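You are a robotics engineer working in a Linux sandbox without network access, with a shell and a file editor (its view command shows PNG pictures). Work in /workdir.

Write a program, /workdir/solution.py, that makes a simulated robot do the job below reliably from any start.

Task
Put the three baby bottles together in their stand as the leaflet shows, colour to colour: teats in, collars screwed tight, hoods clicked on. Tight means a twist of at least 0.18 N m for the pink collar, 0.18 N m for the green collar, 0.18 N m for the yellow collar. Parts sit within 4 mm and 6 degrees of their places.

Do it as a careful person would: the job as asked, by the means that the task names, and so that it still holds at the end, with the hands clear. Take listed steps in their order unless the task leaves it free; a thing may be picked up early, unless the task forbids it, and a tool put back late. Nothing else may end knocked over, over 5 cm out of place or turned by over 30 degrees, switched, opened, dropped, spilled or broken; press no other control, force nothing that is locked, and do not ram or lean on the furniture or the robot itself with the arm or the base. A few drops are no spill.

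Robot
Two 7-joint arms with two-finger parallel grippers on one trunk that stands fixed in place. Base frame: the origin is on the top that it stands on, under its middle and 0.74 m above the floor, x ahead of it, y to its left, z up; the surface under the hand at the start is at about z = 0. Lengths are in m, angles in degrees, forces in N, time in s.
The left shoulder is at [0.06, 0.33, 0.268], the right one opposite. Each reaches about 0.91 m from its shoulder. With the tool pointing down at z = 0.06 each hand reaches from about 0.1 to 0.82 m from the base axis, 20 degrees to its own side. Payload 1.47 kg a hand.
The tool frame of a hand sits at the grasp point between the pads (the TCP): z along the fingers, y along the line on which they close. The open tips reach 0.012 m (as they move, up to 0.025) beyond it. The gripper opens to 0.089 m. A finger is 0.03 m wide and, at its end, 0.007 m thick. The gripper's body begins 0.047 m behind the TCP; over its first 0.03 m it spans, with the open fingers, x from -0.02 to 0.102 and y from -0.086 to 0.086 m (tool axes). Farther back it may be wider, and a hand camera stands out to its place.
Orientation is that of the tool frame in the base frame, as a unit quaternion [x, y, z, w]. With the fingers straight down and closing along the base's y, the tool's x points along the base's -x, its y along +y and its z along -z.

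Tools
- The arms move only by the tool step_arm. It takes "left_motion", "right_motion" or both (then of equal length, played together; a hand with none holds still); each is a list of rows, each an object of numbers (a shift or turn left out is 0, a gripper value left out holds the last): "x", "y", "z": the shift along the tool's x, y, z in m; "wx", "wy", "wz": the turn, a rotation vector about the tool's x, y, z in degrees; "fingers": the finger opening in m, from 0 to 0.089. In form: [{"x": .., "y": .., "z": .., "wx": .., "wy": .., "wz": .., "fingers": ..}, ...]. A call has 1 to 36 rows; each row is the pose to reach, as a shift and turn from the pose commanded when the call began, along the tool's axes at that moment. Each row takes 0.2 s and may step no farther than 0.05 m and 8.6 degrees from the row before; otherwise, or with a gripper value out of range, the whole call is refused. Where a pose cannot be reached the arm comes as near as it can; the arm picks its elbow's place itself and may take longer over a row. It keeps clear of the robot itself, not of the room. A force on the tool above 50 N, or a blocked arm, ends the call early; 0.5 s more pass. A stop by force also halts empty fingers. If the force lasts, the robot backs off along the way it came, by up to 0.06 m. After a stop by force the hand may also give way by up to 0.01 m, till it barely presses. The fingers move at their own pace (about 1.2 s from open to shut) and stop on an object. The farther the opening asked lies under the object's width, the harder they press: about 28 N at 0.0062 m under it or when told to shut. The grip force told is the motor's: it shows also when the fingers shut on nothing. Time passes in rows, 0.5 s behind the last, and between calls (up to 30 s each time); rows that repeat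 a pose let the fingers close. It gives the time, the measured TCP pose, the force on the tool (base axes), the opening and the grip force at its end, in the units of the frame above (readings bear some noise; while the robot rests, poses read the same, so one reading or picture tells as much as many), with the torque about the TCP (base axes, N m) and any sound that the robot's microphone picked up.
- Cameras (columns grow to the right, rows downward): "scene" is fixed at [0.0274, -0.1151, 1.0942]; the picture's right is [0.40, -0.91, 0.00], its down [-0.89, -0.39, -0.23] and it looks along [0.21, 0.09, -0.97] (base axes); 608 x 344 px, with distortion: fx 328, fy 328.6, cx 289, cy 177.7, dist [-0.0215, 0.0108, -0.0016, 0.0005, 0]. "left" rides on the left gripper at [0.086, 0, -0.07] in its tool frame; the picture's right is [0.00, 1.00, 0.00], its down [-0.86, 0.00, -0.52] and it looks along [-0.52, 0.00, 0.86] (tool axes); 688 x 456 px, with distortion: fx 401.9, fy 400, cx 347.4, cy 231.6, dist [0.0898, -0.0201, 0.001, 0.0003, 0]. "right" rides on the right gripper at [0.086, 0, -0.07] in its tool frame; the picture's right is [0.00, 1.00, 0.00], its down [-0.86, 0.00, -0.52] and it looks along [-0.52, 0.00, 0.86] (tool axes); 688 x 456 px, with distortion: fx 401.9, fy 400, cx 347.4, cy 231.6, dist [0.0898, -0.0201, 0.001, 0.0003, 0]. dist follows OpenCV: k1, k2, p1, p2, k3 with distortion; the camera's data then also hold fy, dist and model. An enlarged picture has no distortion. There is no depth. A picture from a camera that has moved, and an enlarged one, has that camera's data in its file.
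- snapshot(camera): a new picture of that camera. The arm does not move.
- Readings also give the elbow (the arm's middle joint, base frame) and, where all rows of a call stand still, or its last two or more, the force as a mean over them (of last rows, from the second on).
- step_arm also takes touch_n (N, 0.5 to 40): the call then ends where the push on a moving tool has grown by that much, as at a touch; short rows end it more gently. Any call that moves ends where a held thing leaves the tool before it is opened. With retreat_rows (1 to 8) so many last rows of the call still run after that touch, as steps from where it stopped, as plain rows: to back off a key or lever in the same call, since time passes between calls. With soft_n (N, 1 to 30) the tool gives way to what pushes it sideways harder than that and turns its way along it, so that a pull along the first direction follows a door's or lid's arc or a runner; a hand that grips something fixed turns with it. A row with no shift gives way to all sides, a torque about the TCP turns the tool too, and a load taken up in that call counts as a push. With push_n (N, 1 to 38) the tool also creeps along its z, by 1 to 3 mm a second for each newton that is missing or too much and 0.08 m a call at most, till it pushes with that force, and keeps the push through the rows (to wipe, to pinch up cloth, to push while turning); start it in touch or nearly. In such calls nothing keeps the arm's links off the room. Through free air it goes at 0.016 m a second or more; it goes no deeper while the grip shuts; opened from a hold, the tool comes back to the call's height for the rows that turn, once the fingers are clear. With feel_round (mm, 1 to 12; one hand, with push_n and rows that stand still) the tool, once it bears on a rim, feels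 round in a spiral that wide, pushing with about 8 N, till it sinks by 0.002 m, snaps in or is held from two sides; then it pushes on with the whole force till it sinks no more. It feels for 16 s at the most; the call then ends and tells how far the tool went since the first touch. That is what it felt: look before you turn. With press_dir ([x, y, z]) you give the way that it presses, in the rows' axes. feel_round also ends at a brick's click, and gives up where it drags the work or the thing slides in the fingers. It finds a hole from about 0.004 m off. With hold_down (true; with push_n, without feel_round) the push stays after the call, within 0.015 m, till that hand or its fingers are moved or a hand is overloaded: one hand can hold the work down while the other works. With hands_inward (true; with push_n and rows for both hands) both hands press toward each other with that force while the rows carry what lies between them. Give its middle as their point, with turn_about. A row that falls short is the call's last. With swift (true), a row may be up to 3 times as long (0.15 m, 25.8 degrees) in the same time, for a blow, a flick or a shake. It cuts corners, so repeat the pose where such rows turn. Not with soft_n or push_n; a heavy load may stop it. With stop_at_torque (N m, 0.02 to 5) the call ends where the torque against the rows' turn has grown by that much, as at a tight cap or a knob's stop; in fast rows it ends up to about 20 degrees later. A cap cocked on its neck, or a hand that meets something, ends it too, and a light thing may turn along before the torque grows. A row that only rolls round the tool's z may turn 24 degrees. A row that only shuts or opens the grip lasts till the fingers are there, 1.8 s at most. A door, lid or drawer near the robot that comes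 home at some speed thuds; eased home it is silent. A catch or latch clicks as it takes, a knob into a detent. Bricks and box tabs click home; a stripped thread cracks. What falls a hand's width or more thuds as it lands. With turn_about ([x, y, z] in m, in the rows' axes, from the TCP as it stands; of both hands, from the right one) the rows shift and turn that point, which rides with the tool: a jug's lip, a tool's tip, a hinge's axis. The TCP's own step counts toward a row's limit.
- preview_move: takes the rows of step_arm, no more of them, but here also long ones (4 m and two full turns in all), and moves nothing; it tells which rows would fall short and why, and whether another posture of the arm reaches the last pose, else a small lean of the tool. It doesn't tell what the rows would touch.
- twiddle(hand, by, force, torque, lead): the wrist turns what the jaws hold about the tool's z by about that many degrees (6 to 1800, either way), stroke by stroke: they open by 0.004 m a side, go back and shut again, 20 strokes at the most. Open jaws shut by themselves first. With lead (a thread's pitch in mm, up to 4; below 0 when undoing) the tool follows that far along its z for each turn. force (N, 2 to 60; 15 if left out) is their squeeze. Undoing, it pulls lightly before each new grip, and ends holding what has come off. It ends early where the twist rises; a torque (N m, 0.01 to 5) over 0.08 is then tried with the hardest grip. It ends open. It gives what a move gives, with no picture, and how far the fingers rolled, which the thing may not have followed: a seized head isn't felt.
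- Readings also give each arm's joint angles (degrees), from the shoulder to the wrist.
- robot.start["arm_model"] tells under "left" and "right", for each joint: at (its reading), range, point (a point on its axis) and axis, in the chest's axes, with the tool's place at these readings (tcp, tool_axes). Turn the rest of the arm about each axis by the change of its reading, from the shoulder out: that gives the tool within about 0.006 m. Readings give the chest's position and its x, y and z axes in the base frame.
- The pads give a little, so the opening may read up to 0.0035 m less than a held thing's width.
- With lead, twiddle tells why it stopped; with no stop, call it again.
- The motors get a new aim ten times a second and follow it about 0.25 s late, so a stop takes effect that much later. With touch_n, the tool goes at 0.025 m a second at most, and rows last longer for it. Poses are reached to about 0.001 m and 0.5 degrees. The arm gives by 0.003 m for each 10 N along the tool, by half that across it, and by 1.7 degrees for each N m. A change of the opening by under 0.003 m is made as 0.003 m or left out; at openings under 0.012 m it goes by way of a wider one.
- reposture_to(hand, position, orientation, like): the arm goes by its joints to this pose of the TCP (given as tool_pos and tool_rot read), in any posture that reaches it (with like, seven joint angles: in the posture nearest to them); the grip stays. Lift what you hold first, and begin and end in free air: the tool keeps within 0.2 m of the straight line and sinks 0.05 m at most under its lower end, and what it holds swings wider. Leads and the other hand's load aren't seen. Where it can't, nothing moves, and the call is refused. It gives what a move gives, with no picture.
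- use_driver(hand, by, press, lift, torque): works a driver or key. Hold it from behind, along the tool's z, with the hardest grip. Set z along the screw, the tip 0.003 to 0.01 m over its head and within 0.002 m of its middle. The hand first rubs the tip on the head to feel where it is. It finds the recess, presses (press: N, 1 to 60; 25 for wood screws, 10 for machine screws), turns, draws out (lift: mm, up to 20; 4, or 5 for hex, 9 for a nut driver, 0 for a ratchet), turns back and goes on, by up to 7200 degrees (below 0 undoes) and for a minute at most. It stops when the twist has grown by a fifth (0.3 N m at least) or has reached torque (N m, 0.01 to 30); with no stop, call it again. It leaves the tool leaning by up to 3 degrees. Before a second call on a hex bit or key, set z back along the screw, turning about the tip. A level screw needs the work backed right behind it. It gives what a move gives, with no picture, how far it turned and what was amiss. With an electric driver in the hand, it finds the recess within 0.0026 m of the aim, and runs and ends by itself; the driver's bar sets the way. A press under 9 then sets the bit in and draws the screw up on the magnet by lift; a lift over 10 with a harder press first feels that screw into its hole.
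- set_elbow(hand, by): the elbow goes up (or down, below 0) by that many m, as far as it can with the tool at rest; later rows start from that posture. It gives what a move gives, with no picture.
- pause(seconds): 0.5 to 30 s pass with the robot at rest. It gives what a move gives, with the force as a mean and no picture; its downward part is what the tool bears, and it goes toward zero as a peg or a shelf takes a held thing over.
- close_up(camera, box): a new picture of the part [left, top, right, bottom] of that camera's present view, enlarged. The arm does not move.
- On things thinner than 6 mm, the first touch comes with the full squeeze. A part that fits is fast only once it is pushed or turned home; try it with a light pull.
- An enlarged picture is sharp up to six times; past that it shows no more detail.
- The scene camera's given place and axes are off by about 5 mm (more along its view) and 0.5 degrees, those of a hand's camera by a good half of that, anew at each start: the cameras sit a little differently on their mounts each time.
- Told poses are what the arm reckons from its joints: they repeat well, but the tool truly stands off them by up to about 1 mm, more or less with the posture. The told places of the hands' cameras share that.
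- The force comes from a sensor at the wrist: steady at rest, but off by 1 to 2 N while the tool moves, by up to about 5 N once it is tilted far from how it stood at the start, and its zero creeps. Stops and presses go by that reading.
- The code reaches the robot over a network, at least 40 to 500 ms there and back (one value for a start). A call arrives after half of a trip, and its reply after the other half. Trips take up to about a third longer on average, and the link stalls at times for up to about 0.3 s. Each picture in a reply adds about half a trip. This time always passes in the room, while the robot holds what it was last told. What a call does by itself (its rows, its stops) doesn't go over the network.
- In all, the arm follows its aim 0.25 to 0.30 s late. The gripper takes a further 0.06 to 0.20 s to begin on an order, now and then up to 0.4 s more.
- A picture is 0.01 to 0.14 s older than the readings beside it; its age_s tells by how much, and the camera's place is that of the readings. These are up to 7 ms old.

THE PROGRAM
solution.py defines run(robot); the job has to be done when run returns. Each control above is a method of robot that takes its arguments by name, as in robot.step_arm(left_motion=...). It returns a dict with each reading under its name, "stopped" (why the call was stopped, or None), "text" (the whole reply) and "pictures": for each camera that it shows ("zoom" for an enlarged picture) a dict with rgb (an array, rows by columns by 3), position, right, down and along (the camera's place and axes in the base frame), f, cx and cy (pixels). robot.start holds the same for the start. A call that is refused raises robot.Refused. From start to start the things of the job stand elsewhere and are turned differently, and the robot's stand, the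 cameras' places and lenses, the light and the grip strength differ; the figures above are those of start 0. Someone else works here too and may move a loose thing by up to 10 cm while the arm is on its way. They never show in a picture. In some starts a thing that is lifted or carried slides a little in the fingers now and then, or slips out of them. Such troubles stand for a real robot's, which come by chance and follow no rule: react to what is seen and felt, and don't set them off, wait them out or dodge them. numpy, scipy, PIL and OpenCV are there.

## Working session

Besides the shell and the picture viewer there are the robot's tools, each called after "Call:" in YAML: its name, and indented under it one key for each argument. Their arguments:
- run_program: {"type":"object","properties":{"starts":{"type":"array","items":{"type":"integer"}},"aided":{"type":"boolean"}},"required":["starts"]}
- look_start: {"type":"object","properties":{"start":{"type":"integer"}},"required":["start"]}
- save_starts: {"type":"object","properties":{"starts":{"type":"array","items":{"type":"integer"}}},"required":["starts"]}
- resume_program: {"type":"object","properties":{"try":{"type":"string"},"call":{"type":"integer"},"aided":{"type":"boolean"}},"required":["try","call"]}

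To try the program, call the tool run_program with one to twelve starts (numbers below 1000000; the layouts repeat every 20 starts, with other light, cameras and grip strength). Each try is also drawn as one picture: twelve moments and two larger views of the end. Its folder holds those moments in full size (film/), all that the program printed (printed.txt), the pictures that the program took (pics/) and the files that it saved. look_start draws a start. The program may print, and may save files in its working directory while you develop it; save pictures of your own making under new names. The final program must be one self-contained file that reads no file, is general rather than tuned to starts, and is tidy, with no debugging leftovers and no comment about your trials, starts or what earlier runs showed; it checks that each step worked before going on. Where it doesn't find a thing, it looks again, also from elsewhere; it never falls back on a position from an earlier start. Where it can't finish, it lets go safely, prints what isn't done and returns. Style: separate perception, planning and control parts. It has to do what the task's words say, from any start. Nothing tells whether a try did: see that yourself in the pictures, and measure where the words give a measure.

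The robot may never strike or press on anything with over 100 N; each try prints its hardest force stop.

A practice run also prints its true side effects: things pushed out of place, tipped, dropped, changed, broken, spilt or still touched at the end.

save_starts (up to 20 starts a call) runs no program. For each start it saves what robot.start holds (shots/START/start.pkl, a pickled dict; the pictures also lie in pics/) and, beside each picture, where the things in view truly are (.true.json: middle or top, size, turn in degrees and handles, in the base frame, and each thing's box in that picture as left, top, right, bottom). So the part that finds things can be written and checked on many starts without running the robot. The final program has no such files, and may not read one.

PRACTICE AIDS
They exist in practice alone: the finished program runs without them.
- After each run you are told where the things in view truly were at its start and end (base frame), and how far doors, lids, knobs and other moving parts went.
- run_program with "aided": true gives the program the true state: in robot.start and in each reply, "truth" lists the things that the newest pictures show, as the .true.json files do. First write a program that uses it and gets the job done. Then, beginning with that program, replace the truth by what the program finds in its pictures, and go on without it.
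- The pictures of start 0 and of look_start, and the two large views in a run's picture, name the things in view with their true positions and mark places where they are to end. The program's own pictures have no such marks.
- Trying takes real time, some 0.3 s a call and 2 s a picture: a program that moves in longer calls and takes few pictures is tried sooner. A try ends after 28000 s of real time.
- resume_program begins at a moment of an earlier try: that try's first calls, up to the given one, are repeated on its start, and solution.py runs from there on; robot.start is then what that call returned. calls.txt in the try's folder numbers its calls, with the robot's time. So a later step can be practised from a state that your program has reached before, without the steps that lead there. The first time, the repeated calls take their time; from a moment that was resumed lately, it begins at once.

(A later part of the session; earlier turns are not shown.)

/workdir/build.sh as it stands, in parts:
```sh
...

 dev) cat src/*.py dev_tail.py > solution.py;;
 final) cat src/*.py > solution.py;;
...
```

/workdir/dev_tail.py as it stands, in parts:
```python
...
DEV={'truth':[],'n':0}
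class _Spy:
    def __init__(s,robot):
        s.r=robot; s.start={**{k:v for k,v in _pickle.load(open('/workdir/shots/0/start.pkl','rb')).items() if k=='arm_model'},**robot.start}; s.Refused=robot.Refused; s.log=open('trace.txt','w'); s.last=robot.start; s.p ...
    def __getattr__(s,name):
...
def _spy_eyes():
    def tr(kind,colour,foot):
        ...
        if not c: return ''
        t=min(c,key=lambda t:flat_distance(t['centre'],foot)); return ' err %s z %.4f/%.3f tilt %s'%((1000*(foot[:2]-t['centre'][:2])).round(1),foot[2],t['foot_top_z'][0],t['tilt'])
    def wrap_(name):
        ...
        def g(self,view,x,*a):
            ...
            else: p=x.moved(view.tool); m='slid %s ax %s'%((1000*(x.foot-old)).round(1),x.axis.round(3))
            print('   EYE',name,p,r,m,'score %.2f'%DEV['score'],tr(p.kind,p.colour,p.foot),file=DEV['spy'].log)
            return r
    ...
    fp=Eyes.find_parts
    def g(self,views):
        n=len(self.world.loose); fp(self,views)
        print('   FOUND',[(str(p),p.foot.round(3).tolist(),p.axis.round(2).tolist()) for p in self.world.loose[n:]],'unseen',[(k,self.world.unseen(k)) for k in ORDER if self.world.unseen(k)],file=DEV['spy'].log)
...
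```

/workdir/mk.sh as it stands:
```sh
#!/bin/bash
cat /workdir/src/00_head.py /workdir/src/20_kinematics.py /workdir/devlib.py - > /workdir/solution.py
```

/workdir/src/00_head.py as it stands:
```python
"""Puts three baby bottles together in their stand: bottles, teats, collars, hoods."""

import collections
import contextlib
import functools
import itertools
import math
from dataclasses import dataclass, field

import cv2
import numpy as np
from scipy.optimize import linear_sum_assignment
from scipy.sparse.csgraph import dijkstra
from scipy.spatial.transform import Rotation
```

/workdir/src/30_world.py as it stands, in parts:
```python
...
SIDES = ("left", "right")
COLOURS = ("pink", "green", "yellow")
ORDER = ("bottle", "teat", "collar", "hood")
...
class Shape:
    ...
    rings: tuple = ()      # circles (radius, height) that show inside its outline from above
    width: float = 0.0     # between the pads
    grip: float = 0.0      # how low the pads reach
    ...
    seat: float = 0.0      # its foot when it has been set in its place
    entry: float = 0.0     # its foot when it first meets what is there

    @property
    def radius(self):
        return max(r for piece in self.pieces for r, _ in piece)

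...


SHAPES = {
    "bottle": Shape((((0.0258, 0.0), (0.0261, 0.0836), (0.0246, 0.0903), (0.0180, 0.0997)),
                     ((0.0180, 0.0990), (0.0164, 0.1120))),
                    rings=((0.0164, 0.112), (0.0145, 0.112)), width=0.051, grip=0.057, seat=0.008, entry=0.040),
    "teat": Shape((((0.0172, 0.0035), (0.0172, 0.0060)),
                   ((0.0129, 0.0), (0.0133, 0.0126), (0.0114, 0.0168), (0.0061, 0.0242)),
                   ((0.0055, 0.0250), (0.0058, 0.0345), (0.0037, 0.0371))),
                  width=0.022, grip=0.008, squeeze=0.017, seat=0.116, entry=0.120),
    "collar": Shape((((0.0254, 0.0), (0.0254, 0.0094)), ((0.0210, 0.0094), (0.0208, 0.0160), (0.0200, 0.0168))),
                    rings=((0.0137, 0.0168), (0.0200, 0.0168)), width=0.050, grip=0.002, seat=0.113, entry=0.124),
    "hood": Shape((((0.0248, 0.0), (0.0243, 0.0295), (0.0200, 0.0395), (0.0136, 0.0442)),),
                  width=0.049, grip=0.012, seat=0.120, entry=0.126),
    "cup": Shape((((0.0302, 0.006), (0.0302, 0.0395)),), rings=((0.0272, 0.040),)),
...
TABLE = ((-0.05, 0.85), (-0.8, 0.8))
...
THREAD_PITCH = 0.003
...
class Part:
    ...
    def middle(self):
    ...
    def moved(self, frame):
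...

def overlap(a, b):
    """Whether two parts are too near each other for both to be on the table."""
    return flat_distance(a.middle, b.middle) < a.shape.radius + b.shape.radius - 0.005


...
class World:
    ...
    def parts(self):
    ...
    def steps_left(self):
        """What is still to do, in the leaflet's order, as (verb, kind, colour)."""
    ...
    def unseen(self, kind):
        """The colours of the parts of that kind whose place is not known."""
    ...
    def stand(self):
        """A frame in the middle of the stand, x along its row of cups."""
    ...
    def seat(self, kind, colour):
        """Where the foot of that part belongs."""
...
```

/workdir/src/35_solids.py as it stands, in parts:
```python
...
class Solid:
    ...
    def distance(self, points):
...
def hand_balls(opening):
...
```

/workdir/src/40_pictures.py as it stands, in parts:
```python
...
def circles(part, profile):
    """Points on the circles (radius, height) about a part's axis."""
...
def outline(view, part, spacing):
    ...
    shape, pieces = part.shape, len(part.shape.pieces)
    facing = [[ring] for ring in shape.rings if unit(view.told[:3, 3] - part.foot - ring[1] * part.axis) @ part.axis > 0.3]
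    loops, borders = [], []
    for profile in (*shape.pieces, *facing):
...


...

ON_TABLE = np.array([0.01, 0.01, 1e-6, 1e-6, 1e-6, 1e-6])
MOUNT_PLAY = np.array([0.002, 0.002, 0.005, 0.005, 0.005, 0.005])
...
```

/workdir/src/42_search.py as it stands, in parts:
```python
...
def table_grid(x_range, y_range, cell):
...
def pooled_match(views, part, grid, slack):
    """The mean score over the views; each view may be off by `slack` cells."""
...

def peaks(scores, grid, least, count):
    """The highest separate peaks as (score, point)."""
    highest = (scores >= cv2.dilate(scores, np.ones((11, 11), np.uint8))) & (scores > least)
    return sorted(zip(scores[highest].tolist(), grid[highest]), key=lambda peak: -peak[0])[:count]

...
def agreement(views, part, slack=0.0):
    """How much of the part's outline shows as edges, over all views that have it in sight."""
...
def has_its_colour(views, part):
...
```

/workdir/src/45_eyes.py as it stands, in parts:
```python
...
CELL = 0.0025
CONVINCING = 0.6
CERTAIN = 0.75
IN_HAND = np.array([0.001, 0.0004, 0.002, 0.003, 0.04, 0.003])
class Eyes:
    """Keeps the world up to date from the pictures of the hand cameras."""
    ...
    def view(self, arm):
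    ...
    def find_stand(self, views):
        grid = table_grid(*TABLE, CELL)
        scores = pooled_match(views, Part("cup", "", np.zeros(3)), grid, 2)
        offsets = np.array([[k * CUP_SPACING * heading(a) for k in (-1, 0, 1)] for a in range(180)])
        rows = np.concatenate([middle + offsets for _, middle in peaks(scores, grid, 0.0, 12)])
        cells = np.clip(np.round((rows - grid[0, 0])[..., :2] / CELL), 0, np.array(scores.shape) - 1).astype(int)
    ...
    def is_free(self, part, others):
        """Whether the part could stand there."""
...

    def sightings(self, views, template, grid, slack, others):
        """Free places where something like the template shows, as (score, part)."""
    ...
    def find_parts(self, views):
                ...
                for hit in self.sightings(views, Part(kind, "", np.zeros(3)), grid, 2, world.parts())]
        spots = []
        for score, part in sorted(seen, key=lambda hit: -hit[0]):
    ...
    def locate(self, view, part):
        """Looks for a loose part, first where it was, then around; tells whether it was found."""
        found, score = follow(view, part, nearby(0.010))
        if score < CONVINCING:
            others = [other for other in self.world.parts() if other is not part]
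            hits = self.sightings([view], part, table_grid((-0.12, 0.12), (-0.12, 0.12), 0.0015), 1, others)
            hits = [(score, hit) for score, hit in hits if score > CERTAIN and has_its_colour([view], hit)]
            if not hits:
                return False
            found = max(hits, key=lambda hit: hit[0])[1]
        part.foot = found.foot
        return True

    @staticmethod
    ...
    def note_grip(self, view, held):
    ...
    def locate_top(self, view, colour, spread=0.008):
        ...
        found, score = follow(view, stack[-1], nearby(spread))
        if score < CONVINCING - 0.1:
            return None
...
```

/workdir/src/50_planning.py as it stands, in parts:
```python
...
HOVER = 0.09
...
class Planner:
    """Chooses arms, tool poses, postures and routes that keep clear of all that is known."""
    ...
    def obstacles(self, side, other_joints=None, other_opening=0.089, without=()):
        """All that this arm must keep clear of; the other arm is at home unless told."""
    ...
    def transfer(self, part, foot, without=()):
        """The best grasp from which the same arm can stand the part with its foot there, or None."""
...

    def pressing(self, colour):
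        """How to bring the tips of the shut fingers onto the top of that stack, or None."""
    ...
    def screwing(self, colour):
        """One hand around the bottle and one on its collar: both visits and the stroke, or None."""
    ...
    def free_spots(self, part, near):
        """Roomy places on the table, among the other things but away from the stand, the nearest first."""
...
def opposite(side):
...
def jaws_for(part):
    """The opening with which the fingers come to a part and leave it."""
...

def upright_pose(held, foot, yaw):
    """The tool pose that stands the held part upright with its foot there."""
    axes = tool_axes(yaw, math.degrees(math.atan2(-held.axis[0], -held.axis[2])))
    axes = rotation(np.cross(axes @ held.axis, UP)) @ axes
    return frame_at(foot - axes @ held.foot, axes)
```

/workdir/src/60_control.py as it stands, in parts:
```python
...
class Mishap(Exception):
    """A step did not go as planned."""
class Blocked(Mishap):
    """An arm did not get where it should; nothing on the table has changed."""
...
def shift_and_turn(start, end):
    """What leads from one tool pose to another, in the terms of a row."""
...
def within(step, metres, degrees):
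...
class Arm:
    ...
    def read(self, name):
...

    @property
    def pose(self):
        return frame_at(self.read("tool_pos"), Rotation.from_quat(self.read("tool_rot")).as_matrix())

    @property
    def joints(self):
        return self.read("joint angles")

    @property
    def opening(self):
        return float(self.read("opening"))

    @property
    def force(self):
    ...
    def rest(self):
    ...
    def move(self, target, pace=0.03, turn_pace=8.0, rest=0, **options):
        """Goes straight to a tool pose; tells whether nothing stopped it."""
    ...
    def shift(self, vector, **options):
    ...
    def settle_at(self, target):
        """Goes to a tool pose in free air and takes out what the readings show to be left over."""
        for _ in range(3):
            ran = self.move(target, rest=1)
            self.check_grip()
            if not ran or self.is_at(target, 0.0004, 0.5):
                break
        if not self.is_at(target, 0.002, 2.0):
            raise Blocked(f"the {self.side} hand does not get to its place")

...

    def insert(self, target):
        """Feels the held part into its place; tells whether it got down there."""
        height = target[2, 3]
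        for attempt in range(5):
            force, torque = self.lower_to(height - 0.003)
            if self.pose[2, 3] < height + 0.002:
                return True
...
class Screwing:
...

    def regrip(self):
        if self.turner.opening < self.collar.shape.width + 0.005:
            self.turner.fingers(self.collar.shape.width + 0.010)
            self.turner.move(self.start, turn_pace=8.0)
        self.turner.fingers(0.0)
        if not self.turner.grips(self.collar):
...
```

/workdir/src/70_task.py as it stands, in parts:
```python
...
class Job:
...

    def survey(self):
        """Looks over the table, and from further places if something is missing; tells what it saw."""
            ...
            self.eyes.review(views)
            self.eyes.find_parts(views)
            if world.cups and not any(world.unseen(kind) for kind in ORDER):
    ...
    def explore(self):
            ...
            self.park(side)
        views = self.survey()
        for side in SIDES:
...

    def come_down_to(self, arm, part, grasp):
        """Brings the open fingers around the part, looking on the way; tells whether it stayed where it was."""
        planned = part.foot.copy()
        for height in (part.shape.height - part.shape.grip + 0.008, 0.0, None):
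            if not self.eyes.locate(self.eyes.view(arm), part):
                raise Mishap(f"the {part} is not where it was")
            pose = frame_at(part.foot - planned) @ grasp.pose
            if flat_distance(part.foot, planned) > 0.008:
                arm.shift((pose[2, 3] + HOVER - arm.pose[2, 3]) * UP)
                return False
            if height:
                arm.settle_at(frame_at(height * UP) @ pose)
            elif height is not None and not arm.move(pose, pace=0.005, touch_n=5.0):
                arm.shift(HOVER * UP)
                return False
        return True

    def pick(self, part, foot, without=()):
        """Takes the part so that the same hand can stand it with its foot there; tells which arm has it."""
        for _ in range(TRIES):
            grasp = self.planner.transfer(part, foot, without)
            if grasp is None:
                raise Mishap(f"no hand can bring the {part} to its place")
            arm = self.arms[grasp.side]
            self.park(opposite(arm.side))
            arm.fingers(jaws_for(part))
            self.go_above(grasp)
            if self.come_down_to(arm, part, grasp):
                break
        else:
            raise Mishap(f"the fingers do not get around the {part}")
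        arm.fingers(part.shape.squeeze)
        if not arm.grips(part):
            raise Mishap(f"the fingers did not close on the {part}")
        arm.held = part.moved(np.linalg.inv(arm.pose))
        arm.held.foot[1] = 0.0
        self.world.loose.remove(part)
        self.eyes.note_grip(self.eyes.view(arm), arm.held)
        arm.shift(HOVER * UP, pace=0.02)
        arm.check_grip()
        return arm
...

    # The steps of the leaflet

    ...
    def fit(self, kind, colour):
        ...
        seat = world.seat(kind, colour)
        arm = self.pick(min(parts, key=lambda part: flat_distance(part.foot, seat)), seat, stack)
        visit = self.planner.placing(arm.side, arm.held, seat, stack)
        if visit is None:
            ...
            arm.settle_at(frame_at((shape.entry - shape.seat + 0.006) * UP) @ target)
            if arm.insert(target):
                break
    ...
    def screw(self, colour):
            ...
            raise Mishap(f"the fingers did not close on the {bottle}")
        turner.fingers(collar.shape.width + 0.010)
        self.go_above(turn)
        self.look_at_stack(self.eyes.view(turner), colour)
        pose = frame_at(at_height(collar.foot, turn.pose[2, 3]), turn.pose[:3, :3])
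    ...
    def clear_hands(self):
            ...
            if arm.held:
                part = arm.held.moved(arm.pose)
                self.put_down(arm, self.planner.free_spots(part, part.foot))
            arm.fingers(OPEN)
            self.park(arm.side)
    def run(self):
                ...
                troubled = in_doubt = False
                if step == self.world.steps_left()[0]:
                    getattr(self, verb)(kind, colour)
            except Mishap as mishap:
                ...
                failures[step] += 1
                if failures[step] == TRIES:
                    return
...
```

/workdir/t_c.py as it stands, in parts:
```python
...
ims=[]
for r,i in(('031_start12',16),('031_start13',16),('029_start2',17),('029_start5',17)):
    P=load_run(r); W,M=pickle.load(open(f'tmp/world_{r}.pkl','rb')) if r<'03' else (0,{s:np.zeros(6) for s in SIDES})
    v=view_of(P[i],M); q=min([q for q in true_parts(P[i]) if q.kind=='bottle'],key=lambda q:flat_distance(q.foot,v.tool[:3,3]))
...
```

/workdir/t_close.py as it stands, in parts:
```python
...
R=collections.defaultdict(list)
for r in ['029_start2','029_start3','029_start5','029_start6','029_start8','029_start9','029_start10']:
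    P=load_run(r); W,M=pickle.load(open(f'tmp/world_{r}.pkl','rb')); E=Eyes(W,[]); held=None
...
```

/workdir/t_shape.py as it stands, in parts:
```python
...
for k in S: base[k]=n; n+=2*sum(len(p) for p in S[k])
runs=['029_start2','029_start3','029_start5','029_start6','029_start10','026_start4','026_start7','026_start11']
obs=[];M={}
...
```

```bash
cd /workdir; python3 - <<'EOF'
def edit(f,*pairs):
    s=open(f).read()
    for a,b in pairs:
        assert s.count(a)==1,(f,a,s.count(a)); s=s.replace(a,b)
    open(f,'w').write(s)

edit('src/60_control.py',
('''        for _ in range(3):
            ran = self.move(target, rest=1)
            self.check_grip()
            if not ran or self.is_at(target, 0.0004, 0.5):
                break
        if not self.is_at(target, 0.002, 2.0):
''','''        for gain in (1.0, 0.5, 0.33):
            if gain < 1.0 and self.is_at(target, 0.0025, 1.5):
                ran = self.shift(gain * (target - self.pose)[:3, 3], rest=1)
            else:
                ran = self.move(target, rest=1)
            self.check_grip()
            if not ran or self.is_at(target, 0.0006, 1.0):
                break
        if not self.is_at(target, 0.003, 2.0):
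'''),
('''    def insert(self, target):
        """Feels the held part into its place; tells whether it got down there."""
        height = target[2, 3]
''','''    def insert(self, height):
        """Feels the held part into its place, where the tool is at that height; tells whether it got there."""
        shape = self.held.shape
'''),
("self.lower_to(height - 0.003)\n            if self.pose[2, 3] < height + 0.002:","self.lower_to(height - 0.005)\n            if self.pose[2, 3] < height + min((shape.entry - shape.seat) / 2, 0.008):"),
('''    def regrip(self):
        if self.turner.opening < self.collar.shape.width + 0.005:
            self.turner.fingers(self.collar.shape.width + 0.010)
            self.turner.move(self.start, turn_pace=8.0)
''','''    def let_go(self):
        self.turner.fingers(self.collar.shape.width + 0.010)
        self.turner.roll(-self.used, sink=-0.001 - THREAD_PITCH * self.used / 360.0)

    def regrip(self):
        if self.turner.opening < self.collar.shape.width + 0.005:
            self.let_go()
            if not self.turner.is_at(self.start, 0.0015):
                self.turner.settle_at(self.start)
'''))

edit('src/30_world.py',
("    width: float = 0.0 ","    foot_rings: tuple = ()  # and those that show from below\n    width: float = 0.0 "),
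("    entry: float = 0.0     # its foot when it first meets what is there\n","""    entry: float = 0.0     # its foot when it first meets what is there
    waist: float = 0.0     # where it is taken when it has fallen over
    falls: tuple = ()      # pairs of a tilt at which it can lie and the tilt at which to let go of it from there
"""),
("seat=0.008, entry=0.040),","seat=0.008, entry=0.040,\n                    waist=0.060, falls=((90, 0),)),"),
("seat=0.116, entry=0.120),","seat=0.116, entry=0.120, waist=0.012, falls=((111, 21),)),"),
("seat=0.113, entry=0.124),","seat=0.113, entry=0.124,\n                    foot_rings=((0.0254, 0.0), (0.019, 0.0)), waist=0.005, falls=((90, 0), (180, 65))),"),
("seat=0.120, entry=0.126),","seat=0.120, entry=0.126,\n                  foot_rings=((0.0248, 0.0),), waist=0.018, falls=((90, 0), (180, 90))),"),
('''    @property
    def upright(self):
        return self.axis[2] > 0.95
''','''    @property
    def tilt(self):
        return math.degrees(math.acos(np.clip(self.axis[2], -1.0, 1.0)))

    @property
    def upright(self):
        return self.tilt < 20.0

    @property
    def lowest(self):
        radii, heights = np.concatenate(self.shape.pieces).T
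        return self.foot[2] + (heights * self.axis[2] - radii * math.hypot(*self.axis[:2])).min()
'''),
('''def overlap(a, b):
    """Whether two parts are too near each other for both to be on the table."""
    return flat_distance(a.middle, b.middle) < a.shape.radius + b.shape.radius - 0.005
''','''def resting(kind, tilt=0.0, yaw=0.0):
    """A part that rests on the table with its middle over the origin."""
    part = Part(kind, "", np.zeros(3), math.sin(math.radians(tilt)) * heading(yaw) + math.cos(math.radians(tilt)) * UP)
    return part.moved(frame_at(at_height(-part.middle, -part.lowest)))


def overlap(a, b):
    """Whether two parts are too near each other for both to be on the table."""
    cores = [[part.middle + k * part.axis * max(part.shape.height / 2 - part.shape.radius, 0.0) for k in (-1, 0, 1)]
             for part in (a, b)]
    return min(flat_distance(p, q) for p, q in itertools.product(*cores)) < 0.75 * (a.shape.radius + b.shape.radius)
'''))

edit('src/40_pictures.py',
('''    facing = [[ring] for ring in shape.rings if unit(view.told[:3, 3] - part.foot - ring[1] * part.axis) @ part.axis > 0.3]
''','''    facing = [[ring] for rings, outward in ((shape.rings, part.axis), (shape.foot_rings, -part.axis)) for ring in rings
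              if unit(view.told[:3, 3] - part.foot - ring[1] * part.axis) @ outward > 0.3]
'''),
("ON_TABLE = np.array([0.01, 0.01, 1e-6, 1e-6, 1e-6, 1e-6])","ON_TABLE = np.array([0.01, 0.01, 1e-6, 1e-6, 1e-6, 0.2])"))

s=open('src/45_eyes.py').read()
a=s.index("    def sightings(");b=s.index("        spots = []")
s=s[:a]+'''    def sightings(self, views, templates, grid, slack, others):
        """Free places where something like one of the templates shows, as (score, part)."""
        scores = np.array([pooled_match(views, template, grid, slack) for template in templates])
        found = []
        for cell in peaks(scores.max(0), CONVINCING - 0.25, 24):
            part = templates[scores[(..., *cell)].argmax()].moved(frame_at(grid[cell]))
            if self.is_free(part, others):
                fit(views, [part], reaches=(7.0, 5.0, 4.0, 3.0, 3.0, 2.0))
                found.append((agreement(views, part, 0.002), part))
        return [(score, part) for score, part in found if score > CONVINCING]

    def candidates(self, views, kind, fallen):
        """Sightings of that kind of part, upright and, if asked, in each way that it can lie."""
        shape, others = SHAPES[kind], self.world.parts()
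        found = self.sightings(views, [resting(kind)], table_grid(*TABLE, CELL), 2, others)
        for tilt, _ in shape.falls if fallen else ():
            count = 1 if tilt == 180 else round(math.pi * max(shape.height, 0.036) / 0.005)
            templates = [resting(kind, tilt, yaw) for yaw in np.arange(count) * 360.0 / count]
            found += self.sightings(views, templates, table_grid(*TABLE, 0.0035), 1, others)
        return found

    def find_parts(self, views, fallen):
        """Looks all over the table for the parts whose place is not known; each spot gets one part at most."""
        world = self.world
        wanted = [kind for kind in ORDER for _ in world.unseen(kind)]
        seen = [hit for kind in dict.fromkeys(wanted) for hit in self.candidates(views, kind, fallen)]
        self.dbg=seen
'''+s[b:]
open('src/45_eyes.py','w').write(s)
edit('src/45_eyes.py',
("np.concatenate([middle + offsets for _, middle in peaks(scores, grid, 0.0, 12)])","np.concatenate([grid[cell] + offsets for cell in peaks(scores, 0.0, 12)])"),
('pooled_match(views, Part("cup", "", np.zeros(3)), grid, 2)','pooled_match(views, Part("cup", "", np.zeros(3)), grid, 2) '.rstrip()),
('''        if score < CONVINCING:
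            others = [other for other in self.world.parts() if other is not part]
            hits = self.sightings([view], part, table_grid((-0.12, 0.12), (-0.12, 0.12), 0.0015), 1, others)
            hits = [(score, hit) for score, hit in hits if score > CERTAIN and has_its_colour([view], hit)]
            if not hits:
                return False
            found = max(hits, key=lambda hit: hit[0])[1]
        part.foot = found.foot
        return True
''','''        if score < CERTAIN:
            others = [other for other in self.world.parts() if other is not part]
            hits = self.sightings([view], [part], table_grid((-0.12, 0.12), (-0.12, 0.12), 0.0015), 1, others)
            hits = [hit for hit in hits if hit[0] > max(CERTAIN, score + 0.2) and has_its_colour([view], hit[1])]
            score, found = max(hits, key=lambda hit: hit[0], default=(score, found))
        if score > PLAUSIBLE:
            part.foot, part.axis = found.foot, found.axis
        return score > PLAUSIBLE
'''),
("CONVINCING = 0.6\n","PLAUSIBLE = 0.45\nCONVINCING = 0.6\n"),("if score < CONVINCING - 0.1:","if score < PLAUSIBLE:"))
edit('src/42_search.py',
('''def peaks(scores, grid, least, count):
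    """The highest separate peaks as (score, point)."""''','''def peaks(scores, least, count):
    """The cells of the highest separate peaks."""'''),
("    return sorted(zip(scores[highest].tolist(), grid[highest]), key=lambda peak: -peak[0])[:count]","    return sorted(map(tuple, np.argwhere(highest)), key=lambda cell: -scores[cell])[:count]"))

edit('src/50_planning.py',
('''    def pressing(self, colour):''','''    def setting_down(self, side, held, spots, tilt, without=()):
        """How to put the held part on the table at one of the spots, the tool tilted so; None if at none."""
        solids = self.obstacles(side, without=without)
        for spot in spots:
            poses = [table_pose(held, spot, tool_axes(yaw, tilt)) for yaw in range(0, 360, 10)]
            visit = self.visit(side, poses, np.zeros(len(poses)), jaws_for(held), solids)
            if visit:
                return visit
        return None

    def fallen_grasp(self, side, part, tilt, yaws):
        """How to take a part that has fallen over by its waist, with the pads on both sides of its axis."""
        shape = part.shape
        pad = np.array([0.003 * np.sign(tilt), 0.0, tip_reach(shape.width) - 0.010])
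        poses = [off_table(frame_at(part.foot + shape.waist * part.axis - axes @ pad, axes), shape.width)
                 for axes in (tool_axes(yaw, tilt) for yaw in yaws)]
        return self.visit(side, poses, np.zeros(len(poses)), jaws_for(part), self.obstacles(side))

    def righting(self, part):
        """A grasp on a fallen part and the tool's tilt for setting it down nearer to upright, or None.

        Where no hand can turn it up as it lies, it is only moved to a roomier place.
        """
        lies, lean = min(part.shape.falls, key=lambda fall: abs(fall[0] - part.tilt))
        spots = self.free_spots(part, part.middle)[:6]
        toward_top = bearing(part.axis)
        turning_up = [(tilt, tilt - np.sign(tilt) * (lies - lean), [toward_top + 180.0 * (tilt > 0)])
                      for tilt in (30, 35, 40, 25, 20, -60, -55, -50)]
        moving = [(tilt, tilt, [toward_top, toward_top + 180.0]) for tilt in (0, -20, 20, -40)]
        for ways in (turning_up, moving):
            best, least = None, math.inf
            for (tilt, after, yaws), side in itertools.product(ways, SIDES):
                grasp = self.fallen_grasp(side, part, tilt, range(0, 360, 15) if lies == 180 else yaws)
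                if grasp and grasp.cost < least and after < 45:
                    held = part.moved(np.linalg.inv(grasp.pose))
                    down = self.setting_down(side, held, spots, after, [part])
                    drop = held.moved(down.pose).lowest if down else math.inf
                    if drop < 0.025 and grasp.cost + down.cost + drop / 0.003 < least:
                        best, least = (grasp, after), grasp.cost + down.cost + drop / 0.003
            if best:
                return best
        return None

    def pressing(self, colour):'''),
('''def upright_pose(held, foot, yaw):
    """The tool pose that stands the held part upright with its foot there."""
    axes = tool_axes(yaw, math.degrees(math.atan2(-held.axis[0], -held.axis[2])))
''','''def off_table(pose, opening):
    """The pose, raised as far as it takes to keep the hand off the table."""
    balls = hand_balls(round(opening, 3))
    heights = balls[:, :3] @ pose[2, :3] + pose[2, 3] - balls[:, 3]
    return frame_at(max(0.0, (np.where(balls[:, 2] > -0.04, 0.002, 0.008) - heights).max()) * UP) @ pose


def table_pose(held, spot, axes):
    """The pose with these axes that brings the held part down on that spot, or as near as the hand gets."""
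    part = held.moved(frame_at(np.zeros(3), axes))
    return off_table(frame_at(at_height(spot - part.middle, -part.lowest), axes), held.shape.width)


def upright_tilt(held):
    return math.degrees(math.atan2(-held.axis[0], -held.axis[2]))


def upright_pose(held, foot, yaw):
    """The tool pose that stands the held part upright with its foot there."""
    axes = tool_axes(yaw, upright_tilt(held))
'''))

s=open('src/70_task.py').read()
a=s.index("    def come_down_to(");b=s.index("    # The steps of the leaflet")
s=s[:a]+'''    def come_down_to(self, arm, part, grasp):
        """Brings the open fingers around the part, looking on the way; tells whether it stayed where it was."""
        planned = copy.deepcopy(part)
        fingertips = grasp.pose[2, 3] - tip_reach(jaws_for(part))
        for height in (max(2 * part.middle[2] - fingertips, 0.0) + 0.012, 0.0, None):
            if not self.eyes.locate(self.eyes.view(arm), part):
                raise Mishap(f"the {part} is not where it was")
            pose = motion(planned, part) @ grasp.pose
            if not within(shift_and_turn(grasp.pose, pose), 0.008, 8.0):
                arm.shift((pose[2, 3] + HOVER - arm.pose[2, 3]) * UP)
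                return False
            if height:
                arm.settle_at(frame_at(height * UP) @ pose)
            elif height is not None and not arm.move(pose, pace=0.005, touch_n=5.0):
                raise Mishap(f"the fingers met something on the way to the {part}")
        return True

    def pick(self, part, plan):
        """Takes the part with the grasp that `plan` gives for where it lies; tells which arm has it."""
        for _ in range(TRIES):
            grasp = plan()
            if grasp is None:
                raise Mishap(f"no hand can take the {part} where it has to go")
            arm = self.arms[grasp.side]
            self.park(opposite(arm.side))
            arm.fingers(jaws_for(part))
            self.go_above(grasp)
            if self.come_down_to(arm, part, grasp):
                break
        else:
            raise Mishap(f"the {part} does not stay in its place")
        arm.fingers(part.shape.squeeze)
        if not arm.grips(part):
            raise Mishap(f"the fingers did not close on the {part}")
        arm.held = part.moved(np.linalg.inv(arm.pose))
        arm.held.foot[1], arm.held.axis = 0.0, unit(arm.held.axis * (1, 0, 1))
        self.world.loose.remove(part)
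        self.eyes.note_grip(self.eyes.view(arm), arm.held)
        arm.shift(HOVER * UP, pace=0.02)
        arm.check_grip()
        return arm

    def let_go(self, arm):
        part, arm.held = arm.held.moved(arm.pose), None
        arm.fingers(jaws_for(part))
        arm.shift(HOVER * UP)
        return part

    def put_down(self, arm, tilt):
        """Sets the held part down on a roomy spot nearby, the tool tilted so."""
        part = arm.held.moved(arm.pose)
        visit = self.planner.setting_down(arm.side, arm.held, self.planner.free_spots(part, part.middle), tilt)
        if visit is None:
            raise Blocked(f"there is no place to put the {part}")
        self.go_above(visit)
        arm.settle_at(frame_at(0.012 * UP) @ visit.pose)
        arm.lower_to(visit.pose[2, 3] - 0.002)
        part = self.let_go(arm)
        if part.upright:
            part.foot[2], part.axis = 0.0, UP.copy()
            self.world.loose.append(part)

    def set_aside(self, part):
        spots = self.planner.free_spots(part, part.foot)
        arm = self.pick(part, lambda: next(filter(None, (self.planner.transfer(part, spot) for spot in spots)), None))
        self.put_down(arm, upright_tilt(arm.held))

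    def stand_up(self, part):
        """Turns a fallen part toward upright and looks how it has come to rest."""
        def plan():
            grasp, self.tilt_after = self.planner.righting(part) or (None, None)
            return grasp

        self.put_down(self.pick(part, plan), self.tilt_after)
        self.clear_hands()
        self.survey()

'''+s[b:]
open('src/70_task.py','w').write(s)
edit('src/70_task.py',
("    def survey(self):","    def survey(self, fallen=True):"),
("self.eyes.find_parts(views)","self.eyes.find_parts(views, fallen)\n            fallen = True"),
("views = self.survey()","views = self.survey(fallen=False)"),
('''        arm = self.pick(min(parts, key=lambda part: flat_distance(part.foot, seat)), seat, stack)
''','''        part = min(parts, key=lambda part: flat_distance(part.foot, seat))
        arm = self.pick(part, lambda: self.planner.transfer(part, seat, stack))
'''),
("if arm.insert(target):","if arm.insert(target[2, 3]):"),
('''        turner.fingers(collar.shape.width + 0.010)
        turner.move(screwing.start)
''','''        screwing.let_go()
'''),
('''                part = arm.held.moved(arm.pose)
                self.put_down(arm, self.planner.free_spots(part, part.foot))
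''','''                tilt = upright_tilt(arm.held)
                self.put_down(arm, tilt if -70.0 < tilt < 42.0 else 0.0)
'''),
('''                if step == self.world.steps_left()[0]:
''','''                fallen = [part for part in self.world.loose if not part.upright]
                if fallen:
                    failures[step] += 0.4
                    self.stand_up(fallen[0])
                elif step == self.world.steps_left()[0]:
'''),
("if failures[step] == TRIES:","if failures[step] >= TRIES:"))
edit('src/30_world.py',('def overlap(a, b):','''def motion(before, after):
    """The shift along the table and the turn on it that lead a part from one place to another."""
    turn = bearing(after.axis) - bearing(before.axis) if abs(before.axis[2]) < 0.9 else 0.0
    return frame_at(after.middle, turns(UP, math.radians(turn))) @ frame_at(-before.middle)


def overlap(a, b):'''))
edit('src/00_head.py',("import functools","import copy\nimport functools"))
edit('dev_tail.py',("def g(self,views):\n        n=len(self.world.loose); fp(self,views)","def g(self,views,fallen):\n        n=len(self.world.loose); fp(self,views,fallen)\n        if fallen: print('   CANDS',[('%.2f'%s,p.kind,p.middle[:2].round(3).tolist(),round(p.tilt)) for s,p in sorted(self.dbg,key=lambda h:-h[0])[:8]],file=DEV['spy'].log)"),
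("min(c,key=lambda t:flat_distance(t['centre'],foot))","min(c,key=lambda t:flat_distance(t['centre'],foot))".replace("c,key","c, key")),("tr(p.kind,p.colour,p.foot)","tr(p.kind,p.colour,at_height(p.middle,p.lowest))"))
EOF
./build.sh dev; cat > t_right.py <<'EOF'
import pickle,glob,time,sys
exec(''.join(open(f).read() for f in sorted(glob.glob('src/*.py'))))
np.set_printoptions(precision=3,suppress=True,linewidth=200)
st=pickle.load(open('shots/0/start.pkl','rb')); rng=np.random.default_rng(1)
for kind,tilt in(('bottle',90),('teat',111),('hood',90),('collar',90),('collar',180),('hood',180)):
    out=[]; t=time.time()
    for r in ['029_start2','029_start3','029_start5','029_start6','029_start8','029_start9','029_start10','026_start7']:
        W,_=pickle.load(open(f'tmp/world_{r}.pkl','rb')); P=Planner(st,W); E=Eyes(W,[(.06,.33),(.06,-.33),(0,0)])
        k=ORDER.index(kind)
        for p in list(W.loose):
            if ORDER.index(p.kind)<k:
                c=p.colour if p.kind!='teat' else next(c for c in COLOURS if len(W.stacks[c])==1) if all(W.stacks.values()) else None
                if c: W.loose.remove(p); p.foot=W.seat(p.kind,c); W.stacks[c].append(p)
        o=next(p for p in W.loose if p.kind==kind); W.loose.remove(o)
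        while 1:
            u=rng.random(); p=resting(kind,tilt,rng.random()*360).moved(frame_at(o.foot*(1-u)+u*W.stand()[:3,3]+np.r_[rng.normal(0,.05,2),0]))
            if E.is_free(p,W.parts()) and min(s.distance(circles(p,p.shape.pieces[0])).min() for s in P.obstacles('left')[20:])>0: break
        W.loose.append(p); x=P.righting(p)
        out.append('None' if not x else '%s%d>%d(%.1f)'%(x[0].side[0],round(math.degrees(math.atan2(-x[0].pose[2,0],-x[0].pose[2,2]))),x[1],x[0].cost))
    print(kind,tilt,'%.0fs'%(time.time()-t),*out)
EOF
python3 t_right.py
```

```text
bottle 90 6s None l20>20(1.6) l30>-60(1.5) r-55>35(1.8) l20>20(1.7) l40>-50(1.6) l35>-55(2.2) l25>-65(1.6)
teat 111 8s l30>-60(1.7) l-60>30(2.7) None l-55>35(1.9) l-60>30(2.2) l25>-65(2.0) l-60>30(1.6) NoneTraceback (most recent call last):
  File "/workdir/t_right.py", line 12, in <module>
    c=p.colour if p.kind!='teat' else next(c for c in COLOURS if len(W.stacks[c])==1) if all(W.stacks.values()) else None
                                      ~~~~^^^^^^^^^^^^^^^^^^^^^^^^^^^^^^^^^^^^^^^^^^^
StopIteration
```

```bash
cd /workdir; ls; wc -l src/*.py; cat build.sh; cat dev_tail.py
```

```text
__pycache__
build.sh
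dev_data.py
dev_tail.py
dev_truth_eyes.py
devlib.py
exp_preview.py
exp_why.py
mk.sh
pics
runs
shots
solution.py
src
start0
t2.py
t_a.py
t_b.py
t_c.py
t_close.py
t_col.py
t_d.py
t_leaf.py
t_look.py
t_plan.py
t_right.py
t_route.py
t_shape.py
t_show.sh
t_sur.py
t_tmp.py
t_tr.py
tmp
tools_ortho.py
tools_view.py
   16 src/00_head.py
  165 src/20_kinematics.py
  155 src/30_world.py
   90 src/35_solids.py
  191 src/40_pictures.py
  119 src/42_search.py
  137 src/45_eyes.py
  415 src/50_planning.py
  254 src/60_control.py
  335 src/70_task.py
 1877 total
#!/bin/bash
# build.sh truth|dev|final
cd /workdir
case $1 in

 dev) cat src/*.py dev_tail.py > solution.py;;
 final) cat src/*.py > solution.py;;
esac
python3 -m py_compile solution.py


import pickle as _pickle, os as _os, time as _time, traceback as _tb
DEV={'truth':[],'n':0}
class _Spy:
    def __init__(s,robot):
        s.r=robot; s.start={**{k:v for k,v in _pickle.load(open('/workdir/shots/0/start.pkl','rb')).items() if k=='arm_model'},**robot.start}; s.Refused=robot.Refused; s.log=open('trace.txt','w'); s.last=robot.start; s.pics=[]; s.n=0; s.seen={}
    def __getattr__(s,name):
        def f(**k):
            import inspect
            who='/'.join([x.function for x in inspect.stack(0)[1:7] if x.function not in('call','play','run','f','_run','<module>')][::-1])
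            try: r=getattr(s.r,name)(**k)
            except s.Refused as e:
                print('REFUSED',name,who,e,{a:b for a,b in k.items() if 'motion' not in a},file=s.log,flush=True); raise
            s.n+=1
            if 'left_tool_pos' in r: s.last=r
            if r.get('pictures'):
                DEV['truth']=r.get('truth',[])
                for cam,p in r['pictures'].items():
                    s.pics.append(dict(n=s.n,who=who,cam=cam,data={a:b for a,b in p.items() if a!='rgb'},truth=r.get('truth'),reading={a:b for a,b in s.last.items() if a.startswith(('left_','right_'))}))
                _pickle.dump(s.pics,open('pics.pkl','wb'))
            h=k.get('hand') or ('left' if 'left_motion' in k else 'right' if 'right_motion' in k else k.get('camera')) or s.h
            s.h=h
            if name!='snapshot' and h in('left','right'):
                R=Rotation.from_quat(r[h+'_tool_rot']).as_matrix()
                x=' dq %.0f'%np.abs(np.array(k['like'])-r[h+'_joint angles']).max() if 'like' in k else ''
                print(s.n,who,h[0],r[h+'_tool_pos'],'y%.0f'%wrap(yaw_of(R)),'F',r.get(h+'_mean force',r[h+'_contact_force']),'T',r[h+'_ft_torque'][2],'o',r[h+'_opening'],r[h+'_finger_force'],x,(r['stopped'] or '')[:110].replace('the force on the tool changed by as much as was asked; the commanded pose now lies','touch'),r.get('heard',''),[a for a in r if 'reach' in a] or '',file=s.log)
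            else: print(s.n,who,name,file=s.log)
            for t in r.get('truth',[]):
                key=t['name']
                if key=='teat': continue
                old=s.seen.get(key)
                if old and (np.linalg.norm(np.array(old['centre'])-t['centre'])>.004 and t['foot_top_z'][0]<.003 or t['tilt']>8>old['tilt']):
                    print('   MOVED',key,old['centre'],t['centre'],t['yaw'],t['tilt'],file=s.log)
                s.seen[key]=t
            s.log.flush()
            return r
        return f
_travel=Job.travel
def _tr(self,arm,goal,*a,**k):
    q0=arm.joints
    try: _travel(self,arm,goal,*a,**k)
    finally:
        K=self.planner.arms[arm.side]; el=lambda q:(K.links(q)[0,3]@np.r_[K.elbow,1])[:3]
        print('   TRAVEL',q0.round(),'goal',goal.round(),'got',arm.joints.round(),'elbow off %.3f'%np.linalg.norm(el(goal)-el(arm.joints)),file=DEV['spy'].log)
Job.travel=_tr
def _spy_eyes():
    def tr(kind,colour,foot):
        c=[t for t in DEV['truth'] if t['name'].split()[-1]==kind and (kind=='teat' or t['name'].split()[0]==colour)]
        if not c: return ''
        t=min(c, key=lambda t:flat_distance(t['centre'],foot)); return ' err %s z %.4f/%.3f tilt %s'%((1000*(foot[:2]-t['centre'][:2])).round(1),foot[2],t['foot_top_z'][0],t['tilt'])
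    def wrap_(name):
        f=getattr(Eyes,name)
        def g(self,view,x,*a):
            old=x.foot.copy() if hasattr(x,'foot') else None
            r=f(self,view,x,*a)
            if name=='locate_top':
                p=(self.world.stacks[x] or [self.world.cups[x]])[-1]; m=''
            elif name=='locate': p=x; m='moved %.1f'%(1000*flat_distance(old,x.foot))
            else: p=x.moved(view.tool); m='slid %s ax %s'%((1000*(x.foot-old)).round(1),x.axis.round(3))
            print('   EYE',name,p,r,m,'score %.2f'%DEV['score'],tr(p.kind,p.colour,at_height(p.middle,p.lowest)),file=DEV['spy'].log)
            return r
        setattr(Eyes,name,g)
    for n in('locate','locate_held','locate_top'): wrap_(n)
    global follow
    f0=follow
    def follow(*a,**k):
        r=f0(*a,**k); DEV['score']=r[1]; return r
    fp=Eyes.find_parts
    def g(self,views,fallen):
        n=len(self.world.loose); fp(self,views,fallen)
        if fallen: print('   CANDS',[('%.2f'%s,p.kind,p.middle[:2].round(3).tolist(),round(p.tilt)) for s,p in sorted(self.dbg,key=lambda h:-h[0])[:8]],file=DEV['spy'].log)
        print('   FOUND',[(str(p),p.foot.round(3).tolist(),p.axis.round(2).tolist()) for p in self.world.loose[n:]],'unseen',[(k,self.world.unseen(k)) for k in ORDER if self.world.unseen(k)],file=DEV['spy'].log)
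    Eyes.find_parts=g
_spy_eyes()
_mi=Mishap.__init__
def _m(self,*a): _mi(self,*a); print('   MISHAP',a,file=DEV['spy'].log,flush=True)
Mishap.__init__=_m
np.set_printoptions(linewidth=200,suppress=True)
_run=run
def run(robot):
    spy=_Spy(robot); spy.h='left'; DEV['spy']=spy
    _pickle.dump({k:v for k,v in robot.start.items() if k!='pictures'},open('start.pkl','wb'))
    _run(spy)
```

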